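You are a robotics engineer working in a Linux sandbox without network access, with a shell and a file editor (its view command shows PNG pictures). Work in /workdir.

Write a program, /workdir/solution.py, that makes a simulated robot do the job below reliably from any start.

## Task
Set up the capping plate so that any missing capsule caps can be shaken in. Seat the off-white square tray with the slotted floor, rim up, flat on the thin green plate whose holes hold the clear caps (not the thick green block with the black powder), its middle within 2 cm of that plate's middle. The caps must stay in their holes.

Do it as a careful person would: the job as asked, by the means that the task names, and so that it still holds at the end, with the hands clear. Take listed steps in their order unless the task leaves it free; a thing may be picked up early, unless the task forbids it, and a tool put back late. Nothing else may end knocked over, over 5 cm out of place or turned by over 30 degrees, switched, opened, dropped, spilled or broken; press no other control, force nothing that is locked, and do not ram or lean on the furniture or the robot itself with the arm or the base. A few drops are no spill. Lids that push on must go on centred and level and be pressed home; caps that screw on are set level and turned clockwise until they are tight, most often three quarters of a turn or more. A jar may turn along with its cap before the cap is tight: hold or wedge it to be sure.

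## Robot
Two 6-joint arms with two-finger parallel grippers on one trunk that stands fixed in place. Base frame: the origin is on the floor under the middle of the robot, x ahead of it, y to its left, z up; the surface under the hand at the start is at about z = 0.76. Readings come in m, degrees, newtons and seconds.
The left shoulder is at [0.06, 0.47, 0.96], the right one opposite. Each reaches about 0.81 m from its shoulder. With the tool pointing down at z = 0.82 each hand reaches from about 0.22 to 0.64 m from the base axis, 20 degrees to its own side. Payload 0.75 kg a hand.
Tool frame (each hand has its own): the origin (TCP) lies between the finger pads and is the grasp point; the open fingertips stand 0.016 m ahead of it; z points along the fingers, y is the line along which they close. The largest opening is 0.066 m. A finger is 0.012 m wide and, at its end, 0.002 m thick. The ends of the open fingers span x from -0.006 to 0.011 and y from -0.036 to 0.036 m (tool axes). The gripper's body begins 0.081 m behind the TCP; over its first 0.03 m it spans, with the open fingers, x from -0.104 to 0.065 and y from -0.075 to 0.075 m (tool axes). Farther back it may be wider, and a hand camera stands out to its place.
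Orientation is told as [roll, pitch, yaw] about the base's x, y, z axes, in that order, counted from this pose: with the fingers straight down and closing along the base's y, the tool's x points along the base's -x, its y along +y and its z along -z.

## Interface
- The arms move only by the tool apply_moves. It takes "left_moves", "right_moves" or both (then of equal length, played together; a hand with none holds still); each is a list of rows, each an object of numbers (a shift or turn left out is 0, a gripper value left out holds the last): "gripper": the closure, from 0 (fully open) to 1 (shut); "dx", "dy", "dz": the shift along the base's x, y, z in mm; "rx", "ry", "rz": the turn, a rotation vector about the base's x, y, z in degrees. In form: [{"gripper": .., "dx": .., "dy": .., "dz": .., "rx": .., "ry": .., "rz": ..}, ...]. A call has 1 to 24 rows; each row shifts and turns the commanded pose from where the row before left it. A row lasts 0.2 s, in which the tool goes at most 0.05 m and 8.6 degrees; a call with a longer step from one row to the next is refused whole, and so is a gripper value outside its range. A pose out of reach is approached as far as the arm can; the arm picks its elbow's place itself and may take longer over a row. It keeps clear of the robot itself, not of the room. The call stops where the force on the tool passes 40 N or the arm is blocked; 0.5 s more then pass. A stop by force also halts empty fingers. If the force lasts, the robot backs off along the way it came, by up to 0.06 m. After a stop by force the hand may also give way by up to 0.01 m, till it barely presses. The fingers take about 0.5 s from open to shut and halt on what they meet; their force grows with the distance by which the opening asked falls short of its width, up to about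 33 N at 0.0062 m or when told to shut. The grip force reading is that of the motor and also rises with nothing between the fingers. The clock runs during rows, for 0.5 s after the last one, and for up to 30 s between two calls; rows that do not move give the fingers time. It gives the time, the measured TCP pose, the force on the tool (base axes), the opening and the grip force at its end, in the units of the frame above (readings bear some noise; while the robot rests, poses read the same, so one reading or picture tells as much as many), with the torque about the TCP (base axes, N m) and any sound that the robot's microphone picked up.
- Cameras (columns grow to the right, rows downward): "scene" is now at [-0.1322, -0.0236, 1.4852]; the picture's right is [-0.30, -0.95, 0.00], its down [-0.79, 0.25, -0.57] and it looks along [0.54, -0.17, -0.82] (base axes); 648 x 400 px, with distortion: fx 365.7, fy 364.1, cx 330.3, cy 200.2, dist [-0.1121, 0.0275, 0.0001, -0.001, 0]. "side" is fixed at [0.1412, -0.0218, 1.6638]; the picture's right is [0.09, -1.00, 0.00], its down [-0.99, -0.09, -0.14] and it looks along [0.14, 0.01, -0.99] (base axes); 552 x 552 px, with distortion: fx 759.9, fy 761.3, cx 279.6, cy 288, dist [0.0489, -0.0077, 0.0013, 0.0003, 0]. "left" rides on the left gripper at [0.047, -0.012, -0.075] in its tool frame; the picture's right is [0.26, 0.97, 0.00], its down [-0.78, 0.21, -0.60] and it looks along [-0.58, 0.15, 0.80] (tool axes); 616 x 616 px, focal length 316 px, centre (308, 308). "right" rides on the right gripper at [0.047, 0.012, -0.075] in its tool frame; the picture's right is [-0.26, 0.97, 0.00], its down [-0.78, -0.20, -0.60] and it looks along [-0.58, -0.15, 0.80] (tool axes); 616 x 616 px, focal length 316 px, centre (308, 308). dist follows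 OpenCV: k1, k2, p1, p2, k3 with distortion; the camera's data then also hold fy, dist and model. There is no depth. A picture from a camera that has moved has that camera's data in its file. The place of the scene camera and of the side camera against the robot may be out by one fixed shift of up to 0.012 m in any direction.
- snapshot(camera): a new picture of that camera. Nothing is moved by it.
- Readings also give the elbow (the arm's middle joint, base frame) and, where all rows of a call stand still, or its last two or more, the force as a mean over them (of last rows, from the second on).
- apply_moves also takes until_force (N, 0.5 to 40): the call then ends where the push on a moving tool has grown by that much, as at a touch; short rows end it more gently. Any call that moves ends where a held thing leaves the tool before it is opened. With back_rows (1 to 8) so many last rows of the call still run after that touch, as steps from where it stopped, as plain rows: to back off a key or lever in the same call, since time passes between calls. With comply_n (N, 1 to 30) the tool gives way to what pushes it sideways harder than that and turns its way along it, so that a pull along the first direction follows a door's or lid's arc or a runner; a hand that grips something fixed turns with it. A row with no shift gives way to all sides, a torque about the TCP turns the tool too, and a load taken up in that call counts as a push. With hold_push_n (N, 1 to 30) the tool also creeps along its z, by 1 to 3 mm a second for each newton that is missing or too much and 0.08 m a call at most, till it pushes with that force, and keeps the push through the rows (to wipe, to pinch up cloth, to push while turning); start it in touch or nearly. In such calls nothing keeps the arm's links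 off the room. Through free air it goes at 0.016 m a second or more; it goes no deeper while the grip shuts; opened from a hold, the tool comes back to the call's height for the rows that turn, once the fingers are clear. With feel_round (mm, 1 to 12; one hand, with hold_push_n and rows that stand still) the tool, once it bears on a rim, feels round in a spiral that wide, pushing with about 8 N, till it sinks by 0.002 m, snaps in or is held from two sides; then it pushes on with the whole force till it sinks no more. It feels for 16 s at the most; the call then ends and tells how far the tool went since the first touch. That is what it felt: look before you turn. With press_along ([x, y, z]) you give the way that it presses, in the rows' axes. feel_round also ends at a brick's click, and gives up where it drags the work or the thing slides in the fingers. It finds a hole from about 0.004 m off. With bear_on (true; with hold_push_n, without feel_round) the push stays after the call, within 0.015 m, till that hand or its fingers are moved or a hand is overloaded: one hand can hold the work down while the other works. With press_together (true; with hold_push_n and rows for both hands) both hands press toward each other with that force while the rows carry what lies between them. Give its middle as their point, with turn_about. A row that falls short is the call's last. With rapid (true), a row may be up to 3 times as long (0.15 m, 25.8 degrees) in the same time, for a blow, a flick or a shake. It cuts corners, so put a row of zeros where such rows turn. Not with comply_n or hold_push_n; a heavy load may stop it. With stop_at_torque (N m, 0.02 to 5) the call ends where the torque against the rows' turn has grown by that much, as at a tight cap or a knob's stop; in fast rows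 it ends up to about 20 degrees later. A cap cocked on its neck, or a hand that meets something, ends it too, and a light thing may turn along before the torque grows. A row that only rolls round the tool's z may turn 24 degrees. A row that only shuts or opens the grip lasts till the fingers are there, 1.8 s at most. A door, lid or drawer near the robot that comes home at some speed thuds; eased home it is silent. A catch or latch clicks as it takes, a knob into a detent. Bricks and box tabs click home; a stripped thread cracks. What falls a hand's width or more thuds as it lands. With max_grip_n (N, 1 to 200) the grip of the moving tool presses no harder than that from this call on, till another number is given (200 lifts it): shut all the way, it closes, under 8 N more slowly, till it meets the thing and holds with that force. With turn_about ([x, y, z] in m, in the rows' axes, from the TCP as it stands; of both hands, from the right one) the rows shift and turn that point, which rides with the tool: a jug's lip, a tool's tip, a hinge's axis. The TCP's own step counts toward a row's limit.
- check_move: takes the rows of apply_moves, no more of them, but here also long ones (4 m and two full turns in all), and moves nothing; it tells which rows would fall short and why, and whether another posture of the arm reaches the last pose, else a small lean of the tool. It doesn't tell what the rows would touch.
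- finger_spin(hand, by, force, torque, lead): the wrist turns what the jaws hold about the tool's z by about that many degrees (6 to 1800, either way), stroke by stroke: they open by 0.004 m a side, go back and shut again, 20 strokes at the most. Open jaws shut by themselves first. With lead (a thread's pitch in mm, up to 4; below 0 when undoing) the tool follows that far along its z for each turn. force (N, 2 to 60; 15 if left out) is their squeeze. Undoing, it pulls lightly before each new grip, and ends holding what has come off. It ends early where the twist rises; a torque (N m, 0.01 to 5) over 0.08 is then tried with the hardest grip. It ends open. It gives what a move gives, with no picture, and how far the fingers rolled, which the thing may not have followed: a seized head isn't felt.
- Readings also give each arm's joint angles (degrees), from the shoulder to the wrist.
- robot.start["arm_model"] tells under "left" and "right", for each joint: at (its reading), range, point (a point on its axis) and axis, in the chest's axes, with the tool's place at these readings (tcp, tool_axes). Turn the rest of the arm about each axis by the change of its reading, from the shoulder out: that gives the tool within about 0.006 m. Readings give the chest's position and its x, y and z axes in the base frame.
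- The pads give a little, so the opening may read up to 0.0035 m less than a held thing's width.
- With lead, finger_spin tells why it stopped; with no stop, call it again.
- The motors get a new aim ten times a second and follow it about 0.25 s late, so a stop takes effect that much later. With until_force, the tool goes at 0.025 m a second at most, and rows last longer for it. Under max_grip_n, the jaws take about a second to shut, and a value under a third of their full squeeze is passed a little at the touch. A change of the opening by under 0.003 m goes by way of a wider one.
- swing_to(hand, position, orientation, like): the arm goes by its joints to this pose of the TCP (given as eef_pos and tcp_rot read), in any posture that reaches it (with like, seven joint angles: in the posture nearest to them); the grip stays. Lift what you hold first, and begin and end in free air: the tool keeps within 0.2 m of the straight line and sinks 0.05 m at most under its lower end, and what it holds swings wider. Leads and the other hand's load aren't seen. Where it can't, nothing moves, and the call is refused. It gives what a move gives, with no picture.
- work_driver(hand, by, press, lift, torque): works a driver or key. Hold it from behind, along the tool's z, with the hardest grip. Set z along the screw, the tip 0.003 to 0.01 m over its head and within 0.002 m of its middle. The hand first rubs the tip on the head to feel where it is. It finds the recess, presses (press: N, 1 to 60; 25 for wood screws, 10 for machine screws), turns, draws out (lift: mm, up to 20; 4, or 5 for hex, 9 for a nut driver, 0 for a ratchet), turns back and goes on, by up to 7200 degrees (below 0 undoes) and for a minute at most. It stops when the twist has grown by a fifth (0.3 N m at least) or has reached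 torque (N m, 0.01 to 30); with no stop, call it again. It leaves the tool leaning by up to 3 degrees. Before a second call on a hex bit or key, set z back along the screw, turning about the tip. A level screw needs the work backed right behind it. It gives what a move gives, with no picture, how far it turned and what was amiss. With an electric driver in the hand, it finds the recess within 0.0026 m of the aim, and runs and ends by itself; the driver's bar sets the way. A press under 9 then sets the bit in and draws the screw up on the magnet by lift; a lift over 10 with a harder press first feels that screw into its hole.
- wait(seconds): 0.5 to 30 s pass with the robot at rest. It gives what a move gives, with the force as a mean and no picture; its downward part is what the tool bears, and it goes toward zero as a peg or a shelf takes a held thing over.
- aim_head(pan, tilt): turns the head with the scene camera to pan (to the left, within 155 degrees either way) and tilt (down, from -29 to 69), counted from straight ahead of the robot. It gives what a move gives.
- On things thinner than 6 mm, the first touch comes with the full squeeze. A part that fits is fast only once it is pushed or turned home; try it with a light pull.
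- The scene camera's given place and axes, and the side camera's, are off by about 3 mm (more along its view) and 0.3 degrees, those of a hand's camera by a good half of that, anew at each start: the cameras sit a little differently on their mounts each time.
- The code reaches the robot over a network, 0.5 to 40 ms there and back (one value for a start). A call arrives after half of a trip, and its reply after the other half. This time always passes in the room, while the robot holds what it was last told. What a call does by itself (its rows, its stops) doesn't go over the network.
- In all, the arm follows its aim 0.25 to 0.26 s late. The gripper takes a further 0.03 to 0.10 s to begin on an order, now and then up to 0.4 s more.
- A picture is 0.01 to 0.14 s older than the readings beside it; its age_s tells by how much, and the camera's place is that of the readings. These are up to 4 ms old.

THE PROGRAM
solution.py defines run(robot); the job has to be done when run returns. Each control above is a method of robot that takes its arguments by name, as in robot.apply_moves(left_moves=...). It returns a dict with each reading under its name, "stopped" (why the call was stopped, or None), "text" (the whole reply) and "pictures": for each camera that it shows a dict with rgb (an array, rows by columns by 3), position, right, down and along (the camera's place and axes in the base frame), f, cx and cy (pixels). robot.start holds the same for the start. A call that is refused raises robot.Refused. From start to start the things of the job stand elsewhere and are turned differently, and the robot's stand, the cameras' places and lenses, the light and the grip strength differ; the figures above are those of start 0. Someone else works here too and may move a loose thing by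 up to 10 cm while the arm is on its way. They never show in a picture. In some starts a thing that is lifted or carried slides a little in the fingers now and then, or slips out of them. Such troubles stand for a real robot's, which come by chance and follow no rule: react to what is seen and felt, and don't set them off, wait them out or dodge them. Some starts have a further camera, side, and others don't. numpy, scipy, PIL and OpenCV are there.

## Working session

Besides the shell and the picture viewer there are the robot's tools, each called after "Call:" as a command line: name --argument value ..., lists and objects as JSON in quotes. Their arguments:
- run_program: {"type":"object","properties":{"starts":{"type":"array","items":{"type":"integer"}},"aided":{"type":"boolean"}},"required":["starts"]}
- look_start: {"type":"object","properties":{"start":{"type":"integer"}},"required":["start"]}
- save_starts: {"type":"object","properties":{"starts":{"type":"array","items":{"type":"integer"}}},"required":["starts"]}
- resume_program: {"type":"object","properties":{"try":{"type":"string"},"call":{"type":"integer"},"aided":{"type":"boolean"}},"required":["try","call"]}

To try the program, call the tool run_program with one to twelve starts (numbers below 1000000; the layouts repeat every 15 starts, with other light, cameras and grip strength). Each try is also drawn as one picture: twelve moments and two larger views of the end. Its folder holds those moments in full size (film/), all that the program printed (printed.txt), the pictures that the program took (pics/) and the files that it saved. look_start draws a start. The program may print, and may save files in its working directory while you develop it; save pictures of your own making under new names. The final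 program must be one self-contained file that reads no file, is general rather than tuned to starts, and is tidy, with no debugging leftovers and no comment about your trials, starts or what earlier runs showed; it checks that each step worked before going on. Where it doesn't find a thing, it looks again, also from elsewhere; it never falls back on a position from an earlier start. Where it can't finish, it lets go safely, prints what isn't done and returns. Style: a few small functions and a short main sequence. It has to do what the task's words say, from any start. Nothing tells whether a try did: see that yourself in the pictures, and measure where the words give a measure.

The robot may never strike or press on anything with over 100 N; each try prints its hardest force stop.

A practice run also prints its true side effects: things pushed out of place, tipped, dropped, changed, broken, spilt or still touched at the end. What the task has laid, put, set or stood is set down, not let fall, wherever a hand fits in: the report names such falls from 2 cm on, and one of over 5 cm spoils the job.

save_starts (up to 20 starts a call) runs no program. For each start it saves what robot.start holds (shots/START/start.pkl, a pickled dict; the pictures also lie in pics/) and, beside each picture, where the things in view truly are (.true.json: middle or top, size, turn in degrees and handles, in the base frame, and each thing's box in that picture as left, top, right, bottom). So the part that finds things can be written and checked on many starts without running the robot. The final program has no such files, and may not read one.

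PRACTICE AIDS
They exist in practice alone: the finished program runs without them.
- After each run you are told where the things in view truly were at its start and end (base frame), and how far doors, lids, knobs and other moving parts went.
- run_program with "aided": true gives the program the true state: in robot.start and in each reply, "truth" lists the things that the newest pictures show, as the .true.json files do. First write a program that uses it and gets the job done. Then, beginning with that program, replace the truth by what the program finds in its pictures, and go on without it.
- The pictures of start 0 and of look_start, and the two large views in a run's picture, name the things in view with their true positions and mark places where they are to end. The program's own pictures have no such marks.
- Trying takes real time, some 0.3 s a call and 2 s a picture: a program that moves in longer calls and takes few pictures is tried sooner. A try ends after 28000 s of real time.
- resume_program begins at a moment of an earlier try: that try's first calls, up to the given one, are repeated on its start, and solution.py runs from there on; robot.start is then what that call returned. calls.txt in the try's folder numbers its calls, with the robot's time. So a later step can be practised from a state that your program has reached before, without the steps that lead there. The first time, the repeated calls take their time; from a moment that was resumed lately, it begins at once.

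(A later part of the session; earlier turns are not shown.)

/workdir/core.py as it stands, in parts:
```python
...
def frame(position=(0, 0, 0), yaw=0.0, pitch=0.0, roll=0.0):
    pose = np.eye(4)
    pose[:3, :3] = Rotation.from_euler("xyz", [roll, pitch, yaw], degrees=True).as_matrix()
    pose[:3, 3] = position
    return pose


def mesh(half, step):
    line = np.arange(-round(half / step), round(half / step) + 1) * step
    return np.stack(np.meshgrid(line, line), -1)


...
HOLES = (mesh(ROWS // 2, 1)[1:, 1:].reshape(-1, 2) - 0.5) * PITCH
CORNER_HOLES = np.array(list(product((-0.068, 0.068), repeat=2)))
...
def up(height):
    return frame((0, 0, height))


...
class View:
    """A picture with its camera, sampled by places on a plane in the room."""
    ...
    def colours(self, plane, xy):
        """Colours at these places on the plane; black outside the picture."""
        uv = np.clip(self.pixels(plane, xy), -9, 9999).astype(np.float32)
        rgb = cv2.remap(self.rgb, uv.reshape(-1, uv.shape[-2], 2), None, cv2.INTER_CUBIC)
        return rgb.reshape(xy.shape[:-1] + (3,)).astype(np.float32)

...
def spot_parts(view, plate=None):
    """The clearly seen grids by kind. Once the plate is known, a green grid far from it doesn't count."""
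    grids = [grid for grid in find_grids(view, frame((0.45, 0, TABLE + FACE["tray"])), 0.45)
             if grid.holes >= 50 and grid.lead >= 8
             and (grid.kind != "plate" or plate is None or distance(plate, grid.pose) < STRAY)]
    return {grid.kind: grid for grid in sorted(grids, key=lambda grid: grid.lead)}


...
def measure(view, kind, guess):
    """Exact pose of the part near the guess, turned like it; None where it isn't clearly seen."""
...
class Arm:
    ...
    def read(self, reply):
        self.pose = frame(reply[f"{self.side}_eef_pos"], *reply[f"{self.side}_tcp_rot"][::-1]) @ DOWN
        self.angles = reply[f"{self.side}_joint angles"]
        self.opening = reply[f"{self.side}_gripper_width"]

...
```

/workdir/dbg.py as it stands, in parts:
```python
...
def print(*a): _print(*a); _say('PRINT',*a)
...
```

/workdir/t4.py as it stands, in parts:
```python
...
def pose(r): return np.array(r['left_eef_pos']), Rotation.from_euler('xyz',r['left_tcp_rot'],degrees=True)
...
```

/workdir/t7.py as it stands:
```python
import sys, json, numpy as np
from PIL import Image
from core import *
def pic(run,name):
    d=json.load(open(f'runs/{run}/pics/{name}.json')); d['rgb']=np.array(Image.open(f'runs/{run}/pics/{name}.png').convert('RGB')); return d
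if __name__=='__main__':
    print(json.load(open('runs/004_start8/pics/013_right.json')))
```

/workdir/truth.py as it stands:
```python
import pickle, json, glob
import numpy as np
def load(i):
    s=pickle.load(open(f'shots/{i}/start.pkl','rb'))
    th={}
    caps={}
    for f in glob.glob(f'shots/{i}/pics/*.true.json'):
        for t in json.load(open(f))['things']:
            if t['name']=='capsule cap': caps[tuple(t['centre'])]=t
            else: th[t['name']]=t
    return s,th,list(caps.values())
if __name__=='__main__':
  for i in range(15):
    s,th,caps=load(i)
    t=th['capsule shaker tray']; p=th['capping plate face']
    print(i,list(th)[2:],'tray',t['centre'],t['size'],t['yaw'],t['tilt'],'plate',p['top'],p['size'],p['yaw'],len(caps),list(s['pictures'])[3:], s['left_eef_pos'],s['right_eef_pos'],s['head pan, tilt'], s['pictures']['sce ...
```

Call:
run_program --starts '[17,20,21,22,24,25]' --aided true

```text
start 17: the program ran to its end; ended at 108 s after 81 calls; force stops 0; side effects: none; picture: runs/011_start17/film.png
truly, at the start (base frame, m): capsule shaker tray middle [0.47, 0.183, 0.774], turned -142.0 degrees; capping plate face top [0.395, -0.153, 0.772], turned -91.0 degrees; capsule cap middle [0.375, -0.172, 0.77], turned -130.0 degrees; capsule cap middle [0.388, -0.173, 0.77], turned 3.0 degrees; capsule cap middle [0.375, -0.185, 0.77], turned 37.0 degrees; capsule cap middle [0.388, -0.185, 0.77], turned 144.0 degrees; capsule cap middle [0.375, -0.159, 0.77], turned 161.0 degrees; capsule cap middle [0.388, -0.16, 0.77], turned 175.0 degrees; capsule cap middle [0.362, -0.172, 0.77], turned -30.0 degrees; capsule cap middle [0.401, -0.173, 0.77], turned -53.0 degrees; capsule cap middle [0.362, -0.185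, 0.77], turned -37.0 degrees; capsule cap middle [0.375, -0.198, 0.77], turned -25.0 degrees; capsule cap middle [0.388, -0.199, 0.77], turned 96.0 degrees; capsule cap middle [0.362, -0.159, 0.77], turned 66.0 degrees; capsule cap middle [0.401, -0.16, 0.77], turned -21.0 degrees; capsule cap middle [0.362, -0.198, 0.77], turned 87.0 degrees
truly, at the end (base frame, m): capsule shaker tray middle [0.395, -0.153, 0.787], turned 179.0 degrees; capping plate face top [0.395, -0.153, 0.772], turned -91.0 degrees; capsule cap middle [0.336, -0.185, 0.77], turned -52.0 degrees; capsule cap middle [0.336, -0.172, 0.77], turned -65.0 degrees; capping plate middle [0.395, -0.153, 0.766], turned -91.0 degrees
[77 100.4] seat (2, 'OFF [ 0.6 -1.1 -0.7] y0.3 t1.5') | T [0.395, -0.153, 0.787] t1 rel [0. 0. 1.] y0 P[0.395, -0.153] c4
The tray is seated on the capping plate.

start 20: the program ran to its end; ended at 108 s after 80 calls; force stops 0; side effects: none; picture: runs/011_start20/film.png
truly, at the start (base frame, m): capsule shaker tray middle [0.389, 0.121, 0.774], turned 68.0 degrees; capping plate face top [0.418, -0.145, 0.772], turned 48.0 degrees; capsule cap middle [0.37, -0.111, 0.77], turned -160.0 degrees; capsule cap middle [0.379, -0.101, 0.77], turned -66.0 degrees; capsule cap middle [0.388, -0.11, 0.77], turned 126.0 degrees; capsule cap middle [0.413, -0.063, 0.77], turned 86.0 degrees; capsule cap middle [0.398, -0.119, 0.77], turned 130.0 degrees; capsule cap middle [0.397, -0.1, 0.77], turned -59.0 degrees; capsule cap middle [0.404, -0.072, 0.77], turned -142.0 degrees; capsule cap middle [0.407, -0.109, 0.77], turned 63.0 degrees; capsule cap middle [0.416, -0.118, 0.77], turned 71.0 degrees; capsule cap middle [0.406, -0.091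, 0.77], turned -11.0 degrees; capping plate middle [0.418, -0.145, 0.766], turned 48.0 degrees; capsule cap middle [0.434, -0.098, 0.77], turned -26.0 degrees; capsule cap middle [0.454, -0.134, 0.77], turned 176.0 degrees; middle plate middle [0.677, 0.086, 0.764], turned -91.0 degrees
truly, at the end (base frame, m): capsule shaker tray middle [0.419, -0.142, 0.789], turned 48.0 degrees; capping plate face top [0.418, -0.145, 0.772], turned 48.0 degrees; capping plate middle [0.418, -0.145, 0.766], turned 48.0 degrees; kitchen scale tare button middle [0.65, -0.519, 0.779], slid to -0.0 (shut 0.0, open 0.002); sprung hole plate middle [0.71, 0.35, 0.793], slid to -0.0 (shut 0.0, open 0.014); powder guard frame middle [0.71, 0.35, 0.802], turned -90.0 degrees
truly, parts that move: sprung hole plate slides from 0 (shut) to 14 (open) mm: -0 at the start, -0 to -0 on the way, -0 at the end; kitchen scale tare button slides from 0 (shut) to 2 (open) mm: -0 at the start, -0 to -0 on the way, -0 at the end
[77 101.2] seat (2, 'OFF [1.2 1.4 1.1] y-0.0 t0.8') | T [0.419, -0.142, 0.789] t0 rel [1. 3. 3.] y0 P[0.418, -0.145] c3
The tray is seated on the capping plate.

start 21: the program ran to its end; ended at 68 s after 50 calls; force stops 0; side effects: none; picture: runs/011_start21/film.png
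truly, at the start (base frame, m): capsule shaker tray middle [0.372, 0.09, 0.774], turned 5.0 degrees; capping plate face top [0.372, -0.149, 0.772], turned 112.0 degrees; capsule cap middle [0.378, -0.182, 0.77], turned 37.0 degrees; capsule cap middle [0.366, -0.186, 0.77], turned 165.0 degrees; capsule cap middle [0.373, -0.17, 0.77], turned -30.0 degrees; capsule cap middle [0.39, -0.177, 0.77], turned -22.0 degrees; capsule cap middle [0.371, -0.199, 0.77], turned -116.0 degrees; capsule cap middle [0.385, -0.165, 0.77], turned -161.0 degrees; capsule cap middle [0.395, -0.189, 0.77], turned 143.0 degrees; capsule cap middle [0.354, -0.191, 0.77], turned -72.0 degrees; capsule cap middle [0.368, -0.157, 0.77], turned 70.0 degrees; capsule cap middle [0.356, -0.162, 0.77], turned 79.0 degrees; capsule cap middle [0.359, -0.203, 0.77], turned 52.0 degrees; capsule cap middle [0.381, -0.153, 0.77], turned -43.0 degrees; capsule cap middle [0.4, -0.201, 0.77], turned -17.0 degrees; capsule cap middle [0.407, -0.184, 0.77], turned 51.0 degrees
truly, at the end (base frame, m): capsule shaker tray middle [0.373, -0.146, 0.789], turned 22.0 degrees; capping plate face top [0.372, -0.149, 0.772], turned 112.0 degrees; capsule cap middle [0.359, -0.204, 0.77], turned 52.0 degrees; capsule cap middle [0.325, -0.189, 0.77], turned 166.0 degrees; capsule cap middle [0.4, -0.201, 0.77], turned -17.0 degrees; capsule cap middle [0.412, -0.196, 0.77], turned 152.0 degrees; capsule cap middle [0.407, -0.184, 0.77], turned 51.0 degrees; capsule cap middle [0.322, -0.148, 0.77], turned 5.0 degrees; capsule cap middle [0.38, -0.153, 0.77], turned -43.0 degrees; capping plate middle [0.372, -0.149, 0.766], turned 112.0 degrees; capsule cap middle [0.443, -0.169, 0.77], turned 57.0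 degrees; capsule cap middle [0.407, -0.114, 0.77], turned -132.0 degrees; capsule cap middle [0.373, -0.1, 0.77], turned 177.0 degrees; capsule cap middle [0.38, -0.083, 0.77], turned -95.0 degrees; filled capsule body middle [0.602, 0.332, 0.785], turned 69.0 degrees; filled capsule body middle [0.615, 0.319, 0.785], turned 19.0 degrees
[46 60.5] seat (2, 'OFF [1.3 1.7 0.7] y0.1 t0.7') | T [0.373, -0.146, 0.789] t0 rel [1. 3. 3.] y0 P[0.372, -0.149] c3
The tray is seated on the capping plate.

start 22: the program ran to its end; ended at 106 s after 74 calls; force stops 0; side effects: none; picture: runs/011_start22/film.png
truly, at the start (base frame, m): capsule shaker tray middle [0.396, 0.197, 0.774], turned 108.0 degrees; capping plate face top [0.444, -0.077, 0.772], turned 125.0 degrees; capsule cap middle [0.416, -0.025, 0.77], turned 93.0 degrees; capsule cap middle [0.427, -0.018, 0.77], turned -134.0 degrees; capsule cap middle [0.434, -0.029, 0.77], turned -170.0 degrees; capping plate middle [0.444, -0.077, 0.766], turned 125.0 degrees; capsule cap middle [0.452, -0.032, 0.77], turned 179.0 degrees; filled capsule body middle [0.602, 0.354, 0.785], turned -4.0 degrees; filled capsule body middle [0.602, 0.368, 0.785], turned 108.0 degrees; filled capsule body middle [0.615, 0.354, 0.785], turned 175.0 degrees; filled capsule body middle [0.602, 0.381, 0.785], turned -104.0 degrees; filled capsule body middle [0.615, 0.367, 0.785], turned -58.0 degrees; filled capsule body middle [0.602, 0.393, 0.785], turned -44.0 degrees; filled capsule body middle [0.628, 0.354, 0.785], turned -84.0 degrees; filled capsule body middle [0.615, 0.38, 0.785], turned -162.0 degrees; middle plate middle [0.627, 0.136, 0.764], turned -91.0 degrees
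truly, at the end (base frame, m): capsule shaker tray middle [0.444, -0.077, 0.787], turned -145.0 degrees; capping plate face top [0.444, -0.077, 0.772], turned 125.0 degrees; filled capsule body middle [0.602, 0.354, 0.785], turned -4.0 degrees; filled capsule body middle [0.602, 0.368, 0.785], turned 108.0 degrees; filled capsule body middle [0.602, 0.381, 0.785], turned -104.0 degrees; filled capsule body middle [0.602, 0.393, 0.785], turned -44.0 degrees; filled capsule body middle [0.602, 0.406, 0.785], turned 79.0 degrees; filled capsule body middle [0.615, 0.354, 0.785], turned 175.0 degrees; filled capsule body middle [0.615, 0.367, 0.785], turned -58.0 degrees; filled capsule body middle [0.602, 0.42, 0.785], turned 47.0 degrees; filled capsule body middle [0.615, 0.38, 0.785], turned -162.0 degrees; capping plate middle [0.444, -0.077, 0.766], turned 125.0 degrees; filled capsule body middle [0.615, 0.393, 0.785], turned -2.0 degrees; filled capsule body middle [0.615, 0.406, 0.785], turned -24.0 degrees; filled capsule body middle [0.602, 0.445, 0.785], turned -35.0 degrees; filled capsule body middle [0.628, 0.354, 0.785], turned -84.0 degrees
truly, parts that move: kitchen scale tare button slides from 0 (shut) to 2 (open) mm: -0 at the start, -0 to -0 on the way, -0 at the end; pill box's Monday lid turns from 0 (shut) to 125 (open) degrees: -0 at the start, -0 to -0 on the way, -0 at the end; pill box's Wednesday lid turns from 0 (shut) to 125 (open) degrees: -0 at the start, -0 to -0 on the way, -0 at the end
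[71 99.7] seat (2, 'OFF [ 1.1 -0.9  0.1] y0.1 t0.9') | T [0.444, -0.077, 0.787] t1 rel [0. 0. 1.] y0 P[0.444, -0.077] c4
The tray is seated on the capping plate.

start 24: the program ran to its end; ended at 107 s after 76 calls; force stops 0; side effects: none; picture: runs/011_start24/film.png
truly, at the start (base frame, m): capsule shaker tray middle [0.414, 0.133, 0.774], turned 41.0 degrees; capping plate face top [0.375, -0.197, 0.772], turned -52.0 degrees; capsule cap middle [0.369, -0.243, 0.77], turned 2.0 degrees; capsule cap middle [0.359, -0.251, 0.77], turned 13.0 degrees; capsule cap middle [0.361, -0.232, 0.77], turned 9.0 degrees; capsule cap middle [0.372, -0.224, 0.77], turned -91.0 degrees; capsule cap middle [0.367, -0.261, 0.77], turned -140.0 degrees; capsule cap middle [0.39, -0.227, 0.77], turned -178.0 degrees; capsule cap middle [0.375, -0.271, 0.77], turned 26.0 degrees; capsule cap middle [0.349, -0.259, 0.77], turned -14.0 degrees; capsule cap middle [0.364, -0.214, 0.77], turned -160.0 degrees; capsule cap middle [0.357, -0.269, 0.77], turned 8.0 degrees; capsule cap middle [0.343, -0.23, 0.77], turned -148.0 degrees; capsule cap middle [0.341, -0.248, 0.77], turned -27.0 degrees; capsule cap middle [0.374, -0.206, 0.77], turned -146.0 degrees; capsule cap middle [0.392, -0.208, 0.77], turned -14.0 degrees
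truly, at the end (base frame, m): capsule shaker tray middle [0.375, -0.198, 0.786], turned 38.0 degrees; capping plate face top [0.375, -0.197, 0.772], turned -52.0 degrees; capsule cap middle [0.349, -0.259, 0.77], turned -13.0 degrees; capsule cap middle [0.341, -0.249, 0.77], turned -30.0 degrees; capsule cap middle [0.333, -0.239, 0.77], turned -157.0 degrees; capsule cap middle [0.325, -0.228, 0.77], turned -13.0 degrees; capsule cap middle [0.346, -0.212, 0.77], turned -66.0 degrees; capsule cap middle [0.328, -0.21, 0.77], turned 59.0 degrees; capsule cap middle [0.338, -0.202, 0.77], turned 164.0 degrees; capsule cap middle [0.34, -0.184, 0.77], turned -134.0 degrees; capsule cap middle [0.376, -0.188, 0.77], turned -95.0 degrees; capping plate middle [0.375, -0.197, 0.766], turned -52.0 degrees; capsule cap middle [0.405, -0.182, 0.77], turned 30.0 degrees; capsule cap middle [0.457, -0.207, 0.77], turned -15.0 degrees; filled capsule body middle [0.602, 0.293, 0.785], turned -44.0 degrees; filled capsule body middle [0.602, 0.28, 0.785], turned -104.0 degrees
[72 99.9] seat (2, 'OFF [ 1.  -1.9 -2.8] y-0.3 t0.4') | T [0.375, -0.198, 0.786] t0 rel [ 0. -1.  0.] y0 P[0.375, -0.197] c9
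The tray is seated on the capping plate.

start 25: the program ran to its end; ended at 76 s after 58 calls; force stops 0; side effects: none; picture: runs/011_start25/film.png
truly, at the start (base frame, m): capsule shaker tray middle [0.343, 0.025, 0.774], turned 141.0 degrees; capping plate face top [0.494, -0.194, 0.772], turned -100.0 degrees; capsule cap middle [0.426, -0.242, 0.77], turned 147.0 degrees; capsule cap middle [0.439, -0.244, 0.77], turned -22.0 degrees; capsule cap middle [0.428, -0.229, 0.77], turned -40.0 degrees; capsule cap middle [0.452, -0.246, 0.77], turned 53.0 degrees; capsule cap middle [0.431, -0.216, 0.77], turned -62.0 degrees; capsule cap middle [0.454, -0.233, 0.77], turned 77.0 degrees; capsule cap middle [0.433, -0.203, 0.77], turned -75.0 degrees; capsule cap middle [0.435, -0.19, 0.77], turned 155.0 degrees; capsule cap middle [0.438, -0.178, 0.77], turned -61.0 degrees; capsule cap middle [0.44, -0.165, 0.77], turned -138.0 degrees; capsule cap middle [0.442, -0.152, 0.77], turned -7.0 degrees; capping plate middle [0.494, -0.194, 0.766], turned -100.0 degrees; capsule cap middle [0.444, -0.139, 0.77], turned -155.0 degrees; capsule cap middle [0.459, -0.129, 0.77], turned 27.0 degrees
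truly, at the end (base frame, m): capsule shaker tray middle [0.494, -0.195, 0.786], turned 170.0 degrees; capping plate face top [0.494, -0.194, 0.772], turned -100.0 degrees; capping plate middle [0.494, -0.194, 0.766], turned -100.0 degrees; filled capsule body middle [0.628, 0.33, 0.785], turned -148.0 degrees; filled capsule body middle [0.654, 0.305, 0.785], turned -68.0 degrees; sprung hole plate middle [0.66, 0.35, 0.793], slid to -0.0 (shut 0.0, open 0.014); powder guard frame middle [0.66, 0.35, 0.802], turned -90.0 degrees; kitchen scale tare button middle [0.6, -0.519, 0.779], slid to -0.0 (shut 0.0, open 0.002); filled capsule body middle [0.667, 0.317, 0.785], turned 73.0 degrees; body plate middle [0.66, 0.35, 0.784], turned -90.0 degrees; filled capsule body middle [0.68, 0.304, 0.785], turned -72.0 degrees; filled capsule body middle [0.693, 0.304, 0.785], turned -116.0 degrees
truly, parts that move: sprung hole plate slides from 0 (shut) to 14 (open) mm: -0 at the start, -0 to -0 on the way, -0 at the end; kitchen scale tare button slides from 0 (shut) to 2 (open) mm: -0 at the start, -0 to -0 on the way, -0 at the end; pill box's Monday lid turns from 0 (shut) to 125 (open) degrees: -0 at the start, -0 to -0 on the way, -0 at the end; pill box's Tuesday lid turns from 0 (shut) to 125 (open) degrees: -0 at the start, -0 to -0 on the way, -0 at the end; pill box's Wednesday lid turns from 0 (shut) to 125 (open) degrees: -0 at the start, -0 to -0 on the way, -0 at the end; pill box's Thursday lid turns from 0 (shut) to 125 (open) degrees: -0 at the start, -0 to -0 on the way, -0 at the end; pill box's Sunday lid turns from 0 (shut) to 125 (open) degrees: -0 at the start, -0 to -0 on the way, -0 at the end; pill box's Friday lid turns from 0 (shut) to 125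 (open) degrees: -0 at the start, -0 to -0 on the way, -0 at the end
[55 68.9] seat (2, 'OFF [ 0.1 -2.2 -1.1] y0.2 t0.2') | T [0.494, -0.195, 0.786] t0 rel [ 0. -1.  0.] y0 P[0.494, -0.194] c3
The tray is seated on the capping plate.
```

```bash
cd /workdir; for s in 20 21 17; do echo == $s; cut -c1-175 runs/011_start$s/log.txt | sed 's/\[(.tray., \([0-9]*\), \([0-9]*\))\]/(\1,\2)/' | grep -E "plate\[|OFF" | grep -v PRINT; done; cat > t16.py <<'E'
import pickle,glob,sys,numpy as np
np.set_printoptions(precision=2,suppress=True,linewidth=200)
allrows=[]
for f in sorted(glob.glob(f'runs/{sys.argv[1]}_*/steps.pkl')):
    D=pickle.load(open(f,'rb'))
    for side in ('left','right'):
        d=[x for x in D if x[0]==side and x[1]<0.045]
        if len(d)<4: continue
        out=[]
        for j in range(6):
            v=[ (2*x[6][j]-np.sign(x[7][j])*x[8][j])/2/(x[6][j]/x[4][j]) for x in d if abs(x[7][j])>0.04 and np.sign(x[7][j])*x[5][j]<-0.9*x[6][j]]
            same=[np.sign(x[7][j])*x[8][j] for x in d if abs(x[7][j])>0.04 and np.sign(x[7][j])*x[5][j]>0.9*x[6][j]]
            out.append(f"{np.median(v) if v else np.nan:.2f}±{np.std(v) if v else 0:.2f}({len(v)}) s{np.median(same) if same else 0:+.2f}")
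        print(f[5:16],side[0],' | '.join(out),d[-1][4])
E
python3 t16.py 011
```

```text
== 20
[52 76.7] plate[('tray', 82, 15), ('plate', 67, 23)] [ 416.5 -149.6  778.9] y-40.8 t1.8 | T [0.418, -0.239, 0.809] t1 rel [  0. -94.  23.] y1 P[0.418, -0.145] c0
[56 81.1] tray(100,36) OFF [ 1.2 -3.5 18.3] y0.6 t1.0 | T [0.419, -0.147, 0.806] t1 rel [ 1. -2. 20.] y1 P[0.418, -0.145] c0
[58 82.9] tray(100,31) OFF [0.8 1.9 9.3] y-0.3 t0.4 | T [0.418, -0.142, 0.798] t1 rel [ 0.  3. 12.] y0 P[0.418, -0.145] c0
[60 84.5] tray(100,31) OFF [1.6 0.5 9.5] y-0.1 t0.5 | T [0.419, -0.143, 0.798] t1 rel [ 1.  2. 12.] y0 P[0.418, -0.145] c0
[62 86.1] tray(100,31) OFF [ 0.9 -0.3  8.6] y-0.2 t0.2 | T [0.418, -0.144, 0.797] t1 rel [ 0.  1. 11.] y0 P[0.418, -0.145] c0
[64 87.7] tray(100,31) OFF [-2.   0.6  4.9] y0.3 t0.3 | T [0.416, -0.143, 0.793] t1 rel [-2.  2.  7.] y0 P[0.418, -0.145] c0
[66 89.3] tray(100,33) OFF [ 0.6  2.1 10. ] y0.2 t0.3 | T [0.418, -0.142, 0.798] t1 rel [ 0.  3. 12.] y0 P[0.418, -0.145] c0
[68 91.0] tray(100,31) OFF [-0.7 -2.8  8.2] y-0.2 t0.3 | T [0.417, -0.146, 0.797] t1 rel [-1. -1. 11.] y0 P[0.418, -0.145] c0
[70 92.6] tray(100,30) OFF [ 0.  -0.4  7.7] y-0.2 t0.3 | T [0.417, -0.144, 0.796] t1 rel [-1.  1. 10.] y0 P[0.418, -0.145] c0
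[72 94.2] tray(100,29) OFF [2.2 1.1 2.3] y-0.3 t1.0 | T [0.419, -0.142, 0.791] t1 rel [1. 3. 5.] y0 P[0.418, -0.145] c0
[77 101.2] tray(100,40) OFF [1.2 1.4 1.1] y-0.0 t0.8 | T [0.419, -0.142, 0.789] t0 rel [1. 3. 3.] y0 P[0.418, -0.145] c3
[77 101.2] seat (2, 'OFF [1.2 1.4 1.1] y-0.0 t0.8') | T [0.419, -0.142, 0.789] t0 rel [1. 3. 3.] y0 P[0.418, -0.145] c3
== 21
[29 41.7] plate[('tray', 68, 5), ('plate', 58, 24)] [ 375.9 -152.6  775.3] y25.5 t0.3 | T [0.374, -0.238, 0.807] t2 rel [  2. -89.  21.] y-1 P[0.372, -0.149] c0
[33 46.2] tray(100,34) OFF [ 2.  -1.7 17.3] y-1.2 t2.9 | T [0.373, -0.149, 0.806] t2 rel [ 1.  0. 20.] y-1 P[0.372, -0.149] c0
[35 48.0] tray(100,28) OFF [-1.1 -1.2  7.8] y0.0 t0.5 | T [0.371, -0.149, 0.796] t1 rel [-1.  0. 10.] y0 P[0.372, -0.149] c0
[37 49.5] tray(100,33) OFF [-0.6 -0.1  9.3] y-0.0 t0.2 | T [0.371, -0.148, 0.798] t1 rel [-1.  1. 12.] y0 P[0.372, -0.149] c0
[39 51.1] tray(100,30) OFF [ 1.  -0.1  4.8] y-0.2 t0.1 | T [0.373, -0.148, 0.793] t1 rel [1. 1. 7.] y0 P[0.372, -0.149] c0
[41 52.7] tray(100,33) OFF [1.2 0.6 2.2] y0.1 t0.5 | T [0.373, -0.147, 0.791] t1 rel [1. 2. 5.] y0 P[0.372, -0.149] c0
[46 60.5] tray(100,38) OFF [1.3 1.7 0.7] y0.1 t0.7 | T [0.373, -0.146, 0.789] t0 rel [1. 3. 3.] y0 P[0.372, -0.149] c3
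[46 60.5] seat (2, 'OFF [1.3 1.7 0.7] y0.1 t0.7') | T [0.373, -0.146, 0.789] t0 rel [1. 3. 3.] y0 P[0.372, -0.149] c3
== 17
[48 73.5] plate[('tray', 60, 8), ('plate', 60, 12)] [ 399.5 -168.6  779.2] y-0.9 t2.1 | T [0.394, -0.244, 0.805] t1 rel [ -1. -91.  19.] y0 P[0.395, -0.153] c0
[52 77.8] tray(100,32) OFF [ 1.1 -2.4 14.6] y-0.3 t2.0 | T [0.396, -0.154, 0.803] t2 rel [ 1. -1. 17.] y0 P[0.395, -0.153] c0
[54 79.6] tray(100,33) OFF [-1.2  0.4  7.9] y-0.1 t0.3 | T [0.393, -0.151, 0.796] t0 rel [-2.  2. 10.] y0 P[0.395, -0.153] c0
[56 81.1] tray(100,34) OFF [-2.   0.2  8.6] y0.3 t0.2 | T [0.393, -0.152, 0.797] t1 rel [-2.  1. 11.] y0 P[0.395, -0.153] c0
[58 82.7] tray(100,31) OFF [ 1.8  1.1 10.9] y0.2 t0.5 | T [0.397, -0.151, 0.799] t1 rel [ 2.  2. 13.] y0 P[0.395, -0.153] c0
[60 84.3] tray(100,31) OFF [-1.6 -0.6  7.5] y0.1 t0.4 | T [0.393, -0.153, 0.795] t1 rel [-2.  0.  9.] y0 P[0.395, -0.153] c0
[62 85.9] tray(100,31) OFF [ 1.   1.4 10. ] y-0.2 t0.3 | T [0.396, -0.151, 0.798] t1 rel [ 1.  2. 12.] y0 P[0.395, -0.153] c0
[64 87.4] tray(100,30) OFF [ 1.1  0.8 10.5] y-0.2 t0.3 | T [0.396, -0.151, 0.798] t1 rel [ 1.  2. 12.] y0 P[0.395, -0.153] c0
[66 89.0] tray(100,32) OFF [-1.6 -1.2  7.3] y-0.1 t0.2 | T [0.393, -0.153, 0.795] t0 rel [-2.  0.  9.] y0 P[0.395, -0.153] c0
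[68 90.6] tray(100,28) OFF [0.8 1.2 9.1] y0.1 t0.0 | T [0.396, -0.151, 0.797] t0 rel [ 1.  2. 11.] y0 P[0.395, -0.153] c0
[70 92.2] tray(100,31) OFF [ 0.4 -0.   6.4] y-0.1 t0.2 | T [0.395, -0.152, 0.794] t1 rel [0. 1. 8.] y0 P[0.395, -0.153] c0
[72 93.7] tray(100,35) OFF [ 0.4 -1.   1.2] y-0.2 t0.2 | T [0.395, -0.153, 0.789] t1 rel [0. 0. 3.] y0 P[0.395, -0.153] c9
[77 100.4] tray(100,37) OFF [ 0.6 -1.1 -0.7] y0.3 t1.5 | T [0.395, -0.153, 0.787] t1 rel [0. 0. 1.] y0 P[0.395, -0.153] c4
[77 100.4] seat (2, 'OFF [ 0.6 -1.1 -0.7] y0.3 t1.5') | T [0.395, -0.153, 0.787] t1 rel [0. 0. 1.] y0 P[0.395, -0.153] c4
011_start17 l 1.32±0.00(1) s-0.11 | 1.29±0.15(3) s+0.00 | 0.81±0.78(3) s+0.02 | 1.11±0.73(5) s-0.14 | 1.17±1.61(3) s-0.14 | 1.21±0.43(4) s+0.08 [1.1  1.18 0.8  0.78 0.88 1.14]
011_start17 r 1.53±0.47(7) s-0.00 | 1.13±0.12(6) s+0.14 | 0.97±0.30(11) s+0.02 | 1.14±0.69(9) s+0.08 | 1.52±1.58(7) s+0.02 | 1.84±1.02(9) s+0.22 [1.3  1.12 0.75 1.1  0.68 1.22]
011_start20 l 1.01±0.17(4) s+0.13 | 1.03±0.15(4) s-0.07 | 0.77±0.18(4) s+0.00 | 0.67±1.35(6) s+0.05 | 1.18±0.11(2) s-0.01 | 0.75±0.51(5) s+0.18 [0.9  1.08 0.74 0.65 1.15 0.76]
011_start20 r 0.75±0.38(6) s-0.04 | 1.12±0.09(6) s+0.13 | 0.81±0.49(10) s+0.04 | 0.48±0.51(8) s+0.11 | 2.64±1.11(8) s-0.04 | 0.93±0.61(7) s+0.14 [0.56 1.08 0.67 0.54 1.3  0.82]
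011_start21 r 0.94±0.37(5) s+0.04 | 1.11±0.08(6) s+0.17 | 1.22±0.36(5) s-0.02 | 0.02±1.01(4) s-0.07 | 1.80±1.41(4) s-0.06 | 1.18±0.49(5) s+0.36 [0.79 1.11 1.22 0.49 1.15 0.77]
011_start22 l 1.01±0.00(1) s-0.06 | 1.06±0.21(8) s+0.30 | 0.45±0.24(4) s-0.04 | 0.19±0.00(1) s-0.14 | -0.11±1.30(4) s-0.12 | -0.43±1.64(3) s-0.17 [0.64 1.05 0.48 0.88 0.56 0.67]
011_start22 r 1.07±0.31(5) s+0.14 | 1.22±0.22(5) s+0.08 | 0.71±0.50(8) s+0.27 | 0.30±0.37(5) s-0.22 | 0.17±1.55(8) s+0.04 | 1.43±0.49(5) s+0.15 [1.08 1.19 0.77 0.43 0.47 1.22]
011_start24 l 1.35±0.00(1) s-0.05 | 1.03±0.10(3) s+0.04 | 0.96±0.25(3) s-0.04 | 0.68±0.71(6) s-0.10 | 1.24±0.29(3) s+0.02 | 1.91±0.33(4) s+0.18 [1.1  1.06 0.91 0.71 1.21 1.3 ]
011_start24 r 0.61±0.39(4) s+0.10 | 1.12±0.17(4) s+0.03 | 0.69±0.41(8) s-0.02 | 0.79±1.01(6) s-0.31 | 0.90±0.67(6) s-0.10 | 1.14±0.58(10) s+0.39 [0.81 1.11 0.67 0.58 0.74 0.9 ]
011_start25 r 0.70±0.48(7) s+0.10 | 1.18±0.09(7) s+0.10 | 0.82±0.30(11) s+0.15 | 1.02±0.24(7) s-0.26 | 2.15±1.32(4) s+0.02 | 0.87±0.73(9) s+0.14 [0.66 1.15 0.71 0.85 1.07 0.45]
```

```bash
cd /workdir; cat > t17.py <<'E'
from t7 import *
import re,glob,os,pickle
np.set_printoptions(precision=1,suppress=True)
def cases(pattern):
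    for d in sorted(glob.glob('runs/'+pattern)):
        run=os.path.basename(d); L=open(d+'/log.txt').read().split('\n')
        pl=[l for l in L if re.match(r'\[\d+ [\d.]+\] plate\[',l) and 'None |' not in l]; se=[l for l in L if re.match(r'\[\d+ [\d.]+\] seat',l)]
        if not se: continue
        l=pl[-1]; m=re.search(r'\] \[ *([-\d.]+) +([-\d.]+) +([-\d.]+) *\] y([-\d.]+)',l); g=frame(np.array(m.groups()[:3],float)/1000,float(m[4]))
        rel=np.array(re.search(r'rel \[(.*?)\]',se[-1])[1].split(),float)/1000
        P0=np.array(eval(re.search(r'P(\[.*?\])',l)[1])); P1=np.array(eval(re.search(r'P(\[.*?\])',se[-1])[1]))
        names=sorted(os.path.basename(p)[:-4] for p in glob.glob(d+'/pics/*.png'))
        hand=[n for n in names if n.endswith(('left','right'))]; last=hand[-1]; v1=View(pic(run,last))
        first=[n for n in hand if n[4:]==last[4:] and norm(np.array(json.load(open(f'{d}/pics/{n}.json'))['position'])-v1.pose[:3,3])<0.002][0]
        v0=View(pic(run,first)); p=measure(v0,'plate',g); t=measure(v1,'tray',p@up(0.01))
        true=p.copy(); true[:3,3]=t[:3,3]-p[:3,2]*0.01-rel-np.r_[P1-P0,0]
        yield run,first,v0,p,true
if __name__=='__main__':
    C=list(cases('01[01]_*')); pickle.dump(C,open('view/plates.pkl','wb'))
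    ims=[]
    for run,n,v,p,true in C:
        los=v.pose[:3,3]-p[:3,3]
        print(run,n,'bias',(p[:3,3]-true[:3,3])*1000,'los',los*1000)
        if run[-2:] in('20','21','19','24'):
            im=v.colours(true,mesh(0.085,0.0002)).clip(0,255).astype(np.uint8).copy()
            for x,y in np.r_[HOLES,CORNER_HOLES]: cv2.circle(im,(int(x/0.0002+425),int(y/0.0002+425)),2,(255,0,0),-1)
            ims.append(im)
    Image.fromarray(np.vstack([np.hstack(ims[:2]),np.hstack(ims[2:])])).save('view/t17.png')
E
python3 t17.py
```

```text
Traceback (most recent call last):
  File "/workdir/t17.py", line 19, in <module>
    C=list(cases('01[01]_*')); pickle.dump(C,open('view/plates.pkl','wb'))
  File "/workdir/t17.py", line 15, in cases
    v0=View(pic(run,first)); p=measure(v0,'plate',g); t=measure(v1,'tray',p@up(0.01))
                                                                          ~^~~~~~~~~
ValueError: matmul: Input operand 0 does not have enough dimensions (has 0, gufunc core with signature (n?,k),(k,m?)->(n?,m?) requires 1)
```

View /workdir/view/t17.png

```text
The path /workdir/view/t17.png does not exist. Please provide a valid path.
```

```bash
cd /workdir; python3 - <<'E'
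s=open('t17.py').read()
s=s.replace("t=measure(v1,'tray',p@up(0.01))","\n        if p is None: print('none',run,first,last,l[:150]); continue\n        t=measure(v1,'tray',p@up(0.01))")
open('t17.py','w').write(s)
E
python3 t17.py; ls runs/010_start15/pics | grep png | tr '\n' ' '; grep -n "plate\[" runs/010_start15/log.txt | cut -c1-150
```

```text
none 010_start15 149_left 172_left [106 159.5] plate[('tray', 90, 6), ('plate', 59, 13)] [ 326.7 -154.2  763.1] y10.7 t2.9 | T [0.322, -0.258, 0.816] t0 rel [ -1. -89.  30.] y1 P[0.323,
none 010_start18 030_right 046_right [21 30.9] plate[('tray', 77, 7), ('plate', 57, 22)] [327.7 -88.3 771.6] y-24.6 t0.3 | T [0.329, 0.006, 0.809] t1 rel [ 2. 93. 23.] y0 P[0.327, -0.087]
none 010_start19 037_right 077_right [24 34.5] plate[('tray', 99, 28), ('plate', 54, 16)] [349.9 -46.5 764. ] y17.2 t4.4 | T [0.35, 0.043, 0.808] t1 rel [ 0. 82. 22.] y0 P[0.35, -0.039] c
none 010_start26 086_left 097_left [49 73.8] plate[('tray', 77, 2), ('plate', 54, 14)] [ 448.3 -109.8  768.9] y13.1 t2.3 | T [0.447, -0.207, 0.809] t1 rel [  3. -92.  23.] y1 P[0.444, -
none 011_start17 083_left 093_left [48 73.5] plate[('tray', 60, 8), ('plate', 60, 12)] [ 399.5 -168.6  779.2] y-0.9 t2.1 | T [0.394, -0.244, 0.805] t1 rel [ -1. -91.  19.] y0 P[0.395, -
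none 011_start22 087_left 087_left [56 82.5] plate[('plate', 58, 22)] [449.  -89.4 782.8] y35.6 t3.2 | T [0.44, -0.162, 0.805] t2 rel [ -4. -85.  19.] y-1 P[0.444, -0.077] c0
none 011_start24 080_left 088_left [53 79.8] plate[('tray', 90, 11), ('plate', 63, 25)] [ 372.2 -188.   767.3] y37.7 t1.8 | T [0.374, -0.294, 0.81] t1 rel [ -1. -97.  24.] y1 P[0.375, -
none 011_start25 039_left 066_left [28 43.2] plate[('tray', 92, 13), ('plate', 57, 19)] [ 493.  -182.7  760.3] y-9.5 t2.2 | T [0.501, -0.286, 0.8] t3 rel [  7. -92.  14.] y1 P[0.494, -0
011_start20 064_left bias [-0.2  1.5  1.8] los [-57.9 166.1 236.6]
011_start21 036_left bias [-0.3  1.4  2.4] los [-54.6 171.9 243. ]
000_left.png 000_right.png 000_scene.png 000_side.png 005_scene.png 010_right.png 015_right.png 035_scene.png 040_right.png 044_scene.png 048_left.png 051_left.png 066_scene.png 070_left.png 072_left.png 093_scene.png 098_right.png 102_right.png 129_left.png 134_left.png 136_left.png 138_left.png 140_left.png 143_left.png 145_left.png 147_left.png 149_left.png 151_left.png 153_left.png 156_left.png 158_left.png 160_left.png 162_left.png 164_left.png 166_left.png 172_left.png 177_scene.png 94:[106 159.5] plate[('tray', 90, 6), ('plate', 59, 13)] [ 326.7 -154.2  763.1] y10.7 t2.9 | T [0.322, -0.258, 0.816] t0 rel [ -1. -89.  30.] y1 P[0.3Traceback (most recent call last):
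  File "/workdir/t17.py", line 30, in <module>
    Image.fromarray(np.vstack([np.hstack(ims[:2]),np.hstack(ims[2:])])).save('view/t17.png')
                                                  ~~~~~~~~~^^^^^^^^^
    return _nx.concatenate(arrs, 1, dtype=dtype, casting=casting)
           ~~~~~~~~~~~~~~~^^^^^^^^^^^^^^^^^^^^^^^^^^^^^^^^^^^^^^^
ValueError: need at least one array to concatenate
```

View /workdir/view/t17.png

```text
The path /workdir/view/t17.png does not exist. Please provide a valid path.
```

```bash
cd /workdir; sed -i 's/v1.pose\[:3,3\])<0.002/v1.pose[:3,3])<0.02/' t17.py; sed -i "s/'los',los\*1000)/'los',los*1000,'drift',DR[run])/; s/^def cases/DR={}\ndef cases/; s/        true=p.copy()/        DR[run]=(v1.pose[:3,3]-v0.pose[:3,3])*1000; true=p.copy()/" t17.py; python3 t17.py
```

```text
010_start15 129_left bias [-0.6  0.7  2. ] los [-49.7 158.7 253. ] drift [-0.4 -1.4 -1.9]
010_start18 026_right bias [-0.8 -0.9  0.8] los [ -84.7 -159.3  258.4] drift [-0.8  0.1 -3. ]
010_start19 030_right bias [-0.5 -0.1 -0.8] los [ -81.6 -161.1  262.1] drift [1.6 2.8 0.1]
010_start26 061_left bias [-0.3  0.3  2. ] los [-80.1 153.5 258.8] drift [-1.3 -0.5  8.6]
011_start17 060_left bias [-0.6  1.1  1.8] los [-69.7 182.1 252.1] drift [-1.8  0.4  4.3]
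011_start20 064_left bias [-0.2  1.5  1.8] los [-57.9 166.1 236.6] drift [-0.2 -1.6 -0.8]
011_start21 036_left bias [-0.3  1.4  2.4] los [-54.6 171.9 243. ] drift [-0.5 -1.5 -0.8]
011_start22 069_left bias [-1.2  1.   1. ] los [-101.4  179.7  244.3] drift [-0.3 -0.4  5. ]
011_start24 066_left bias [-1.   0.9  2.7] los [-61.7 202.7 254.3] drift [-1.1  1.   3.4]
011_start25 035_left bias [-0.2  1.4  1.4] los [-100.3  235.6  253.7] drift [-0.5 -2.5 -1. ]
```

View /workdir/view/t17.png

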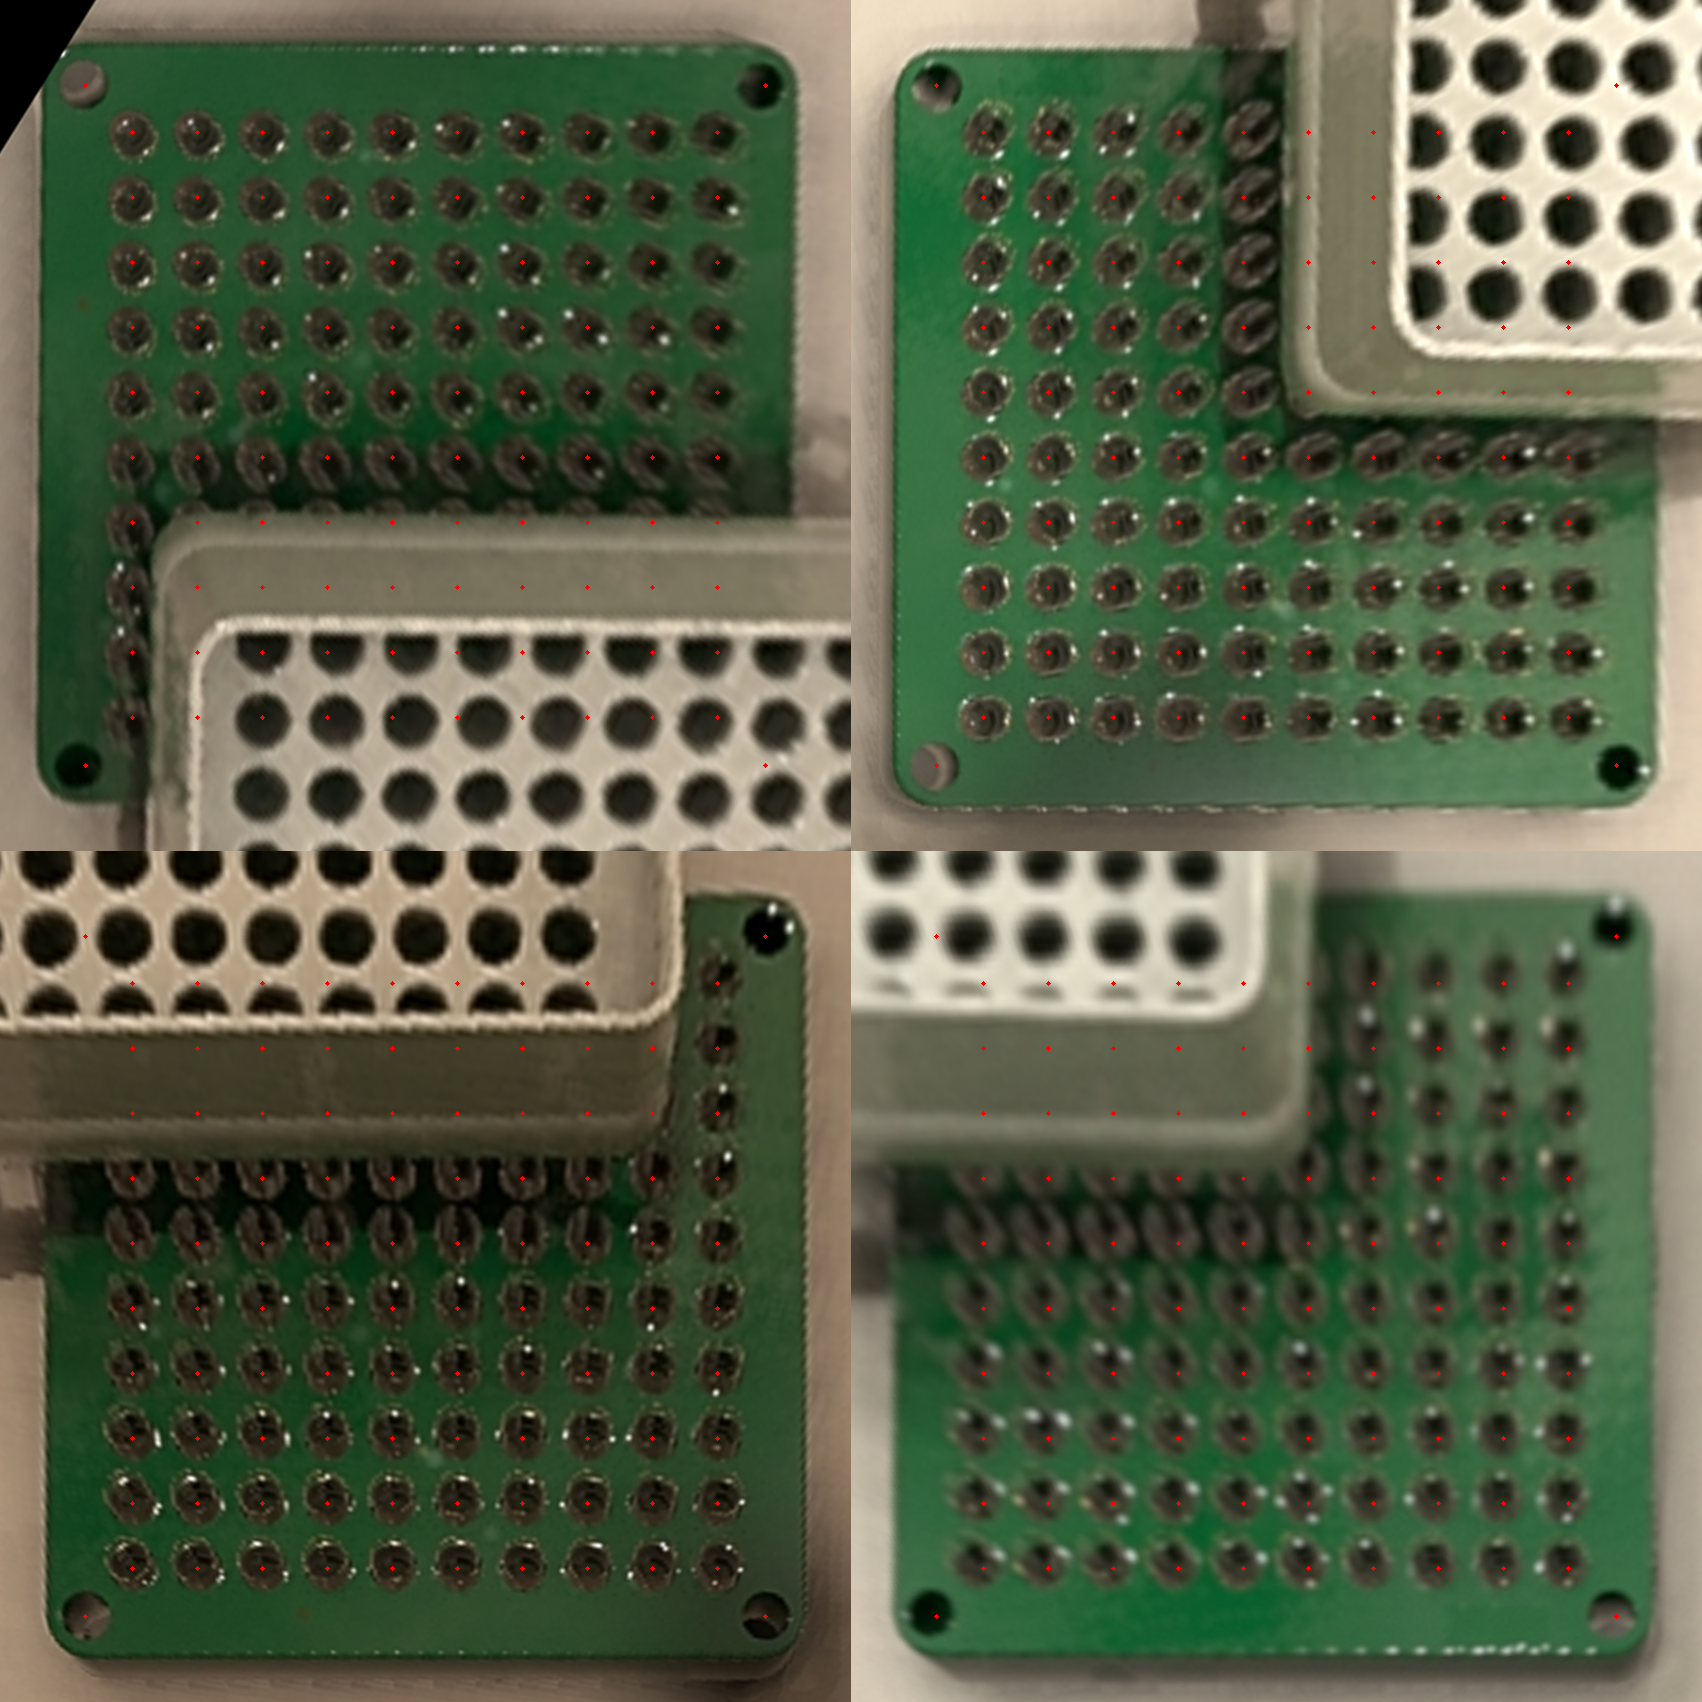

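```bash
cd /workdir; cat > t18.py <<'E'
from t17 import *
from truth import load
for i in range(0,15,2):
    s,th,_=load(i)
    for cam in ('scene','side'):
        if cam not in s['pictures']: continue
        v=View(s['pictures'][cam]); f=spot_parts(v)
        if 'tray' in f and 'plate' in f:
            t,p=(measure(v,k,f[k].pose) for k in ('tray','plate'))
            if t is not None and p is not None: print(i,cam,round((t[2,3]-.77)*1000,1),round((p[2,3]-.772)*1000,1),end=' | ')
    print()
ims=[]
for run,n,v,p,true in pickle.load(open('view/plates.pkl','rb')):
    if run[-2:] not in ('21','19'): continue
    hand=sorted(os.path.basename(q)[:-4] for q in glob.glob(f'runs/{run}/pics/*{n[4:]}.png'))
    for name in (hand[-3],hand[-1]):
        v1=View(pic(run,name)); t=measure(v1,'tray',p@up(0.012))
        im=v1.colours(t,mesh(0.085,0.0002)).clip(0,255).astype(np.uint8).copy()
        for x,y in np.r_[HOLES,CORNER_HOLES]: cv2.circle(im,(int(x/0.0002+425),int(y/0.0002+425)),2,(255,0,0),-1); cv2.circle(im,(int(x/0.0002+425),int(y/0.0002+425)),23,(255,0,0),1)
        ims.append(im)
Image.fromarray(np.vstack([np.hstack(ims[:2]),np.hstack(ims[2:])])).save('view/t18.png')
E
python3 t18.py
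```

```text
0 scene 5.2 5.3 | 0 side 3.5 -1.1 | 
2 scene 6.4 6.1 | 
4 scene 7.6 5.3 | 4 side 9.5 2.7 | 
6 scene 4.9 5.2 | 
8 scene 7.8 7.8 | 8 side 7.4 1.4 | 
10 scene 7.6 5.5 | 10 side 9.6 8.1 | 
12 scene 4.1 1.7 | 12 side 5.4 2.7 | 
14 scene 7.2 10.2 | 
```

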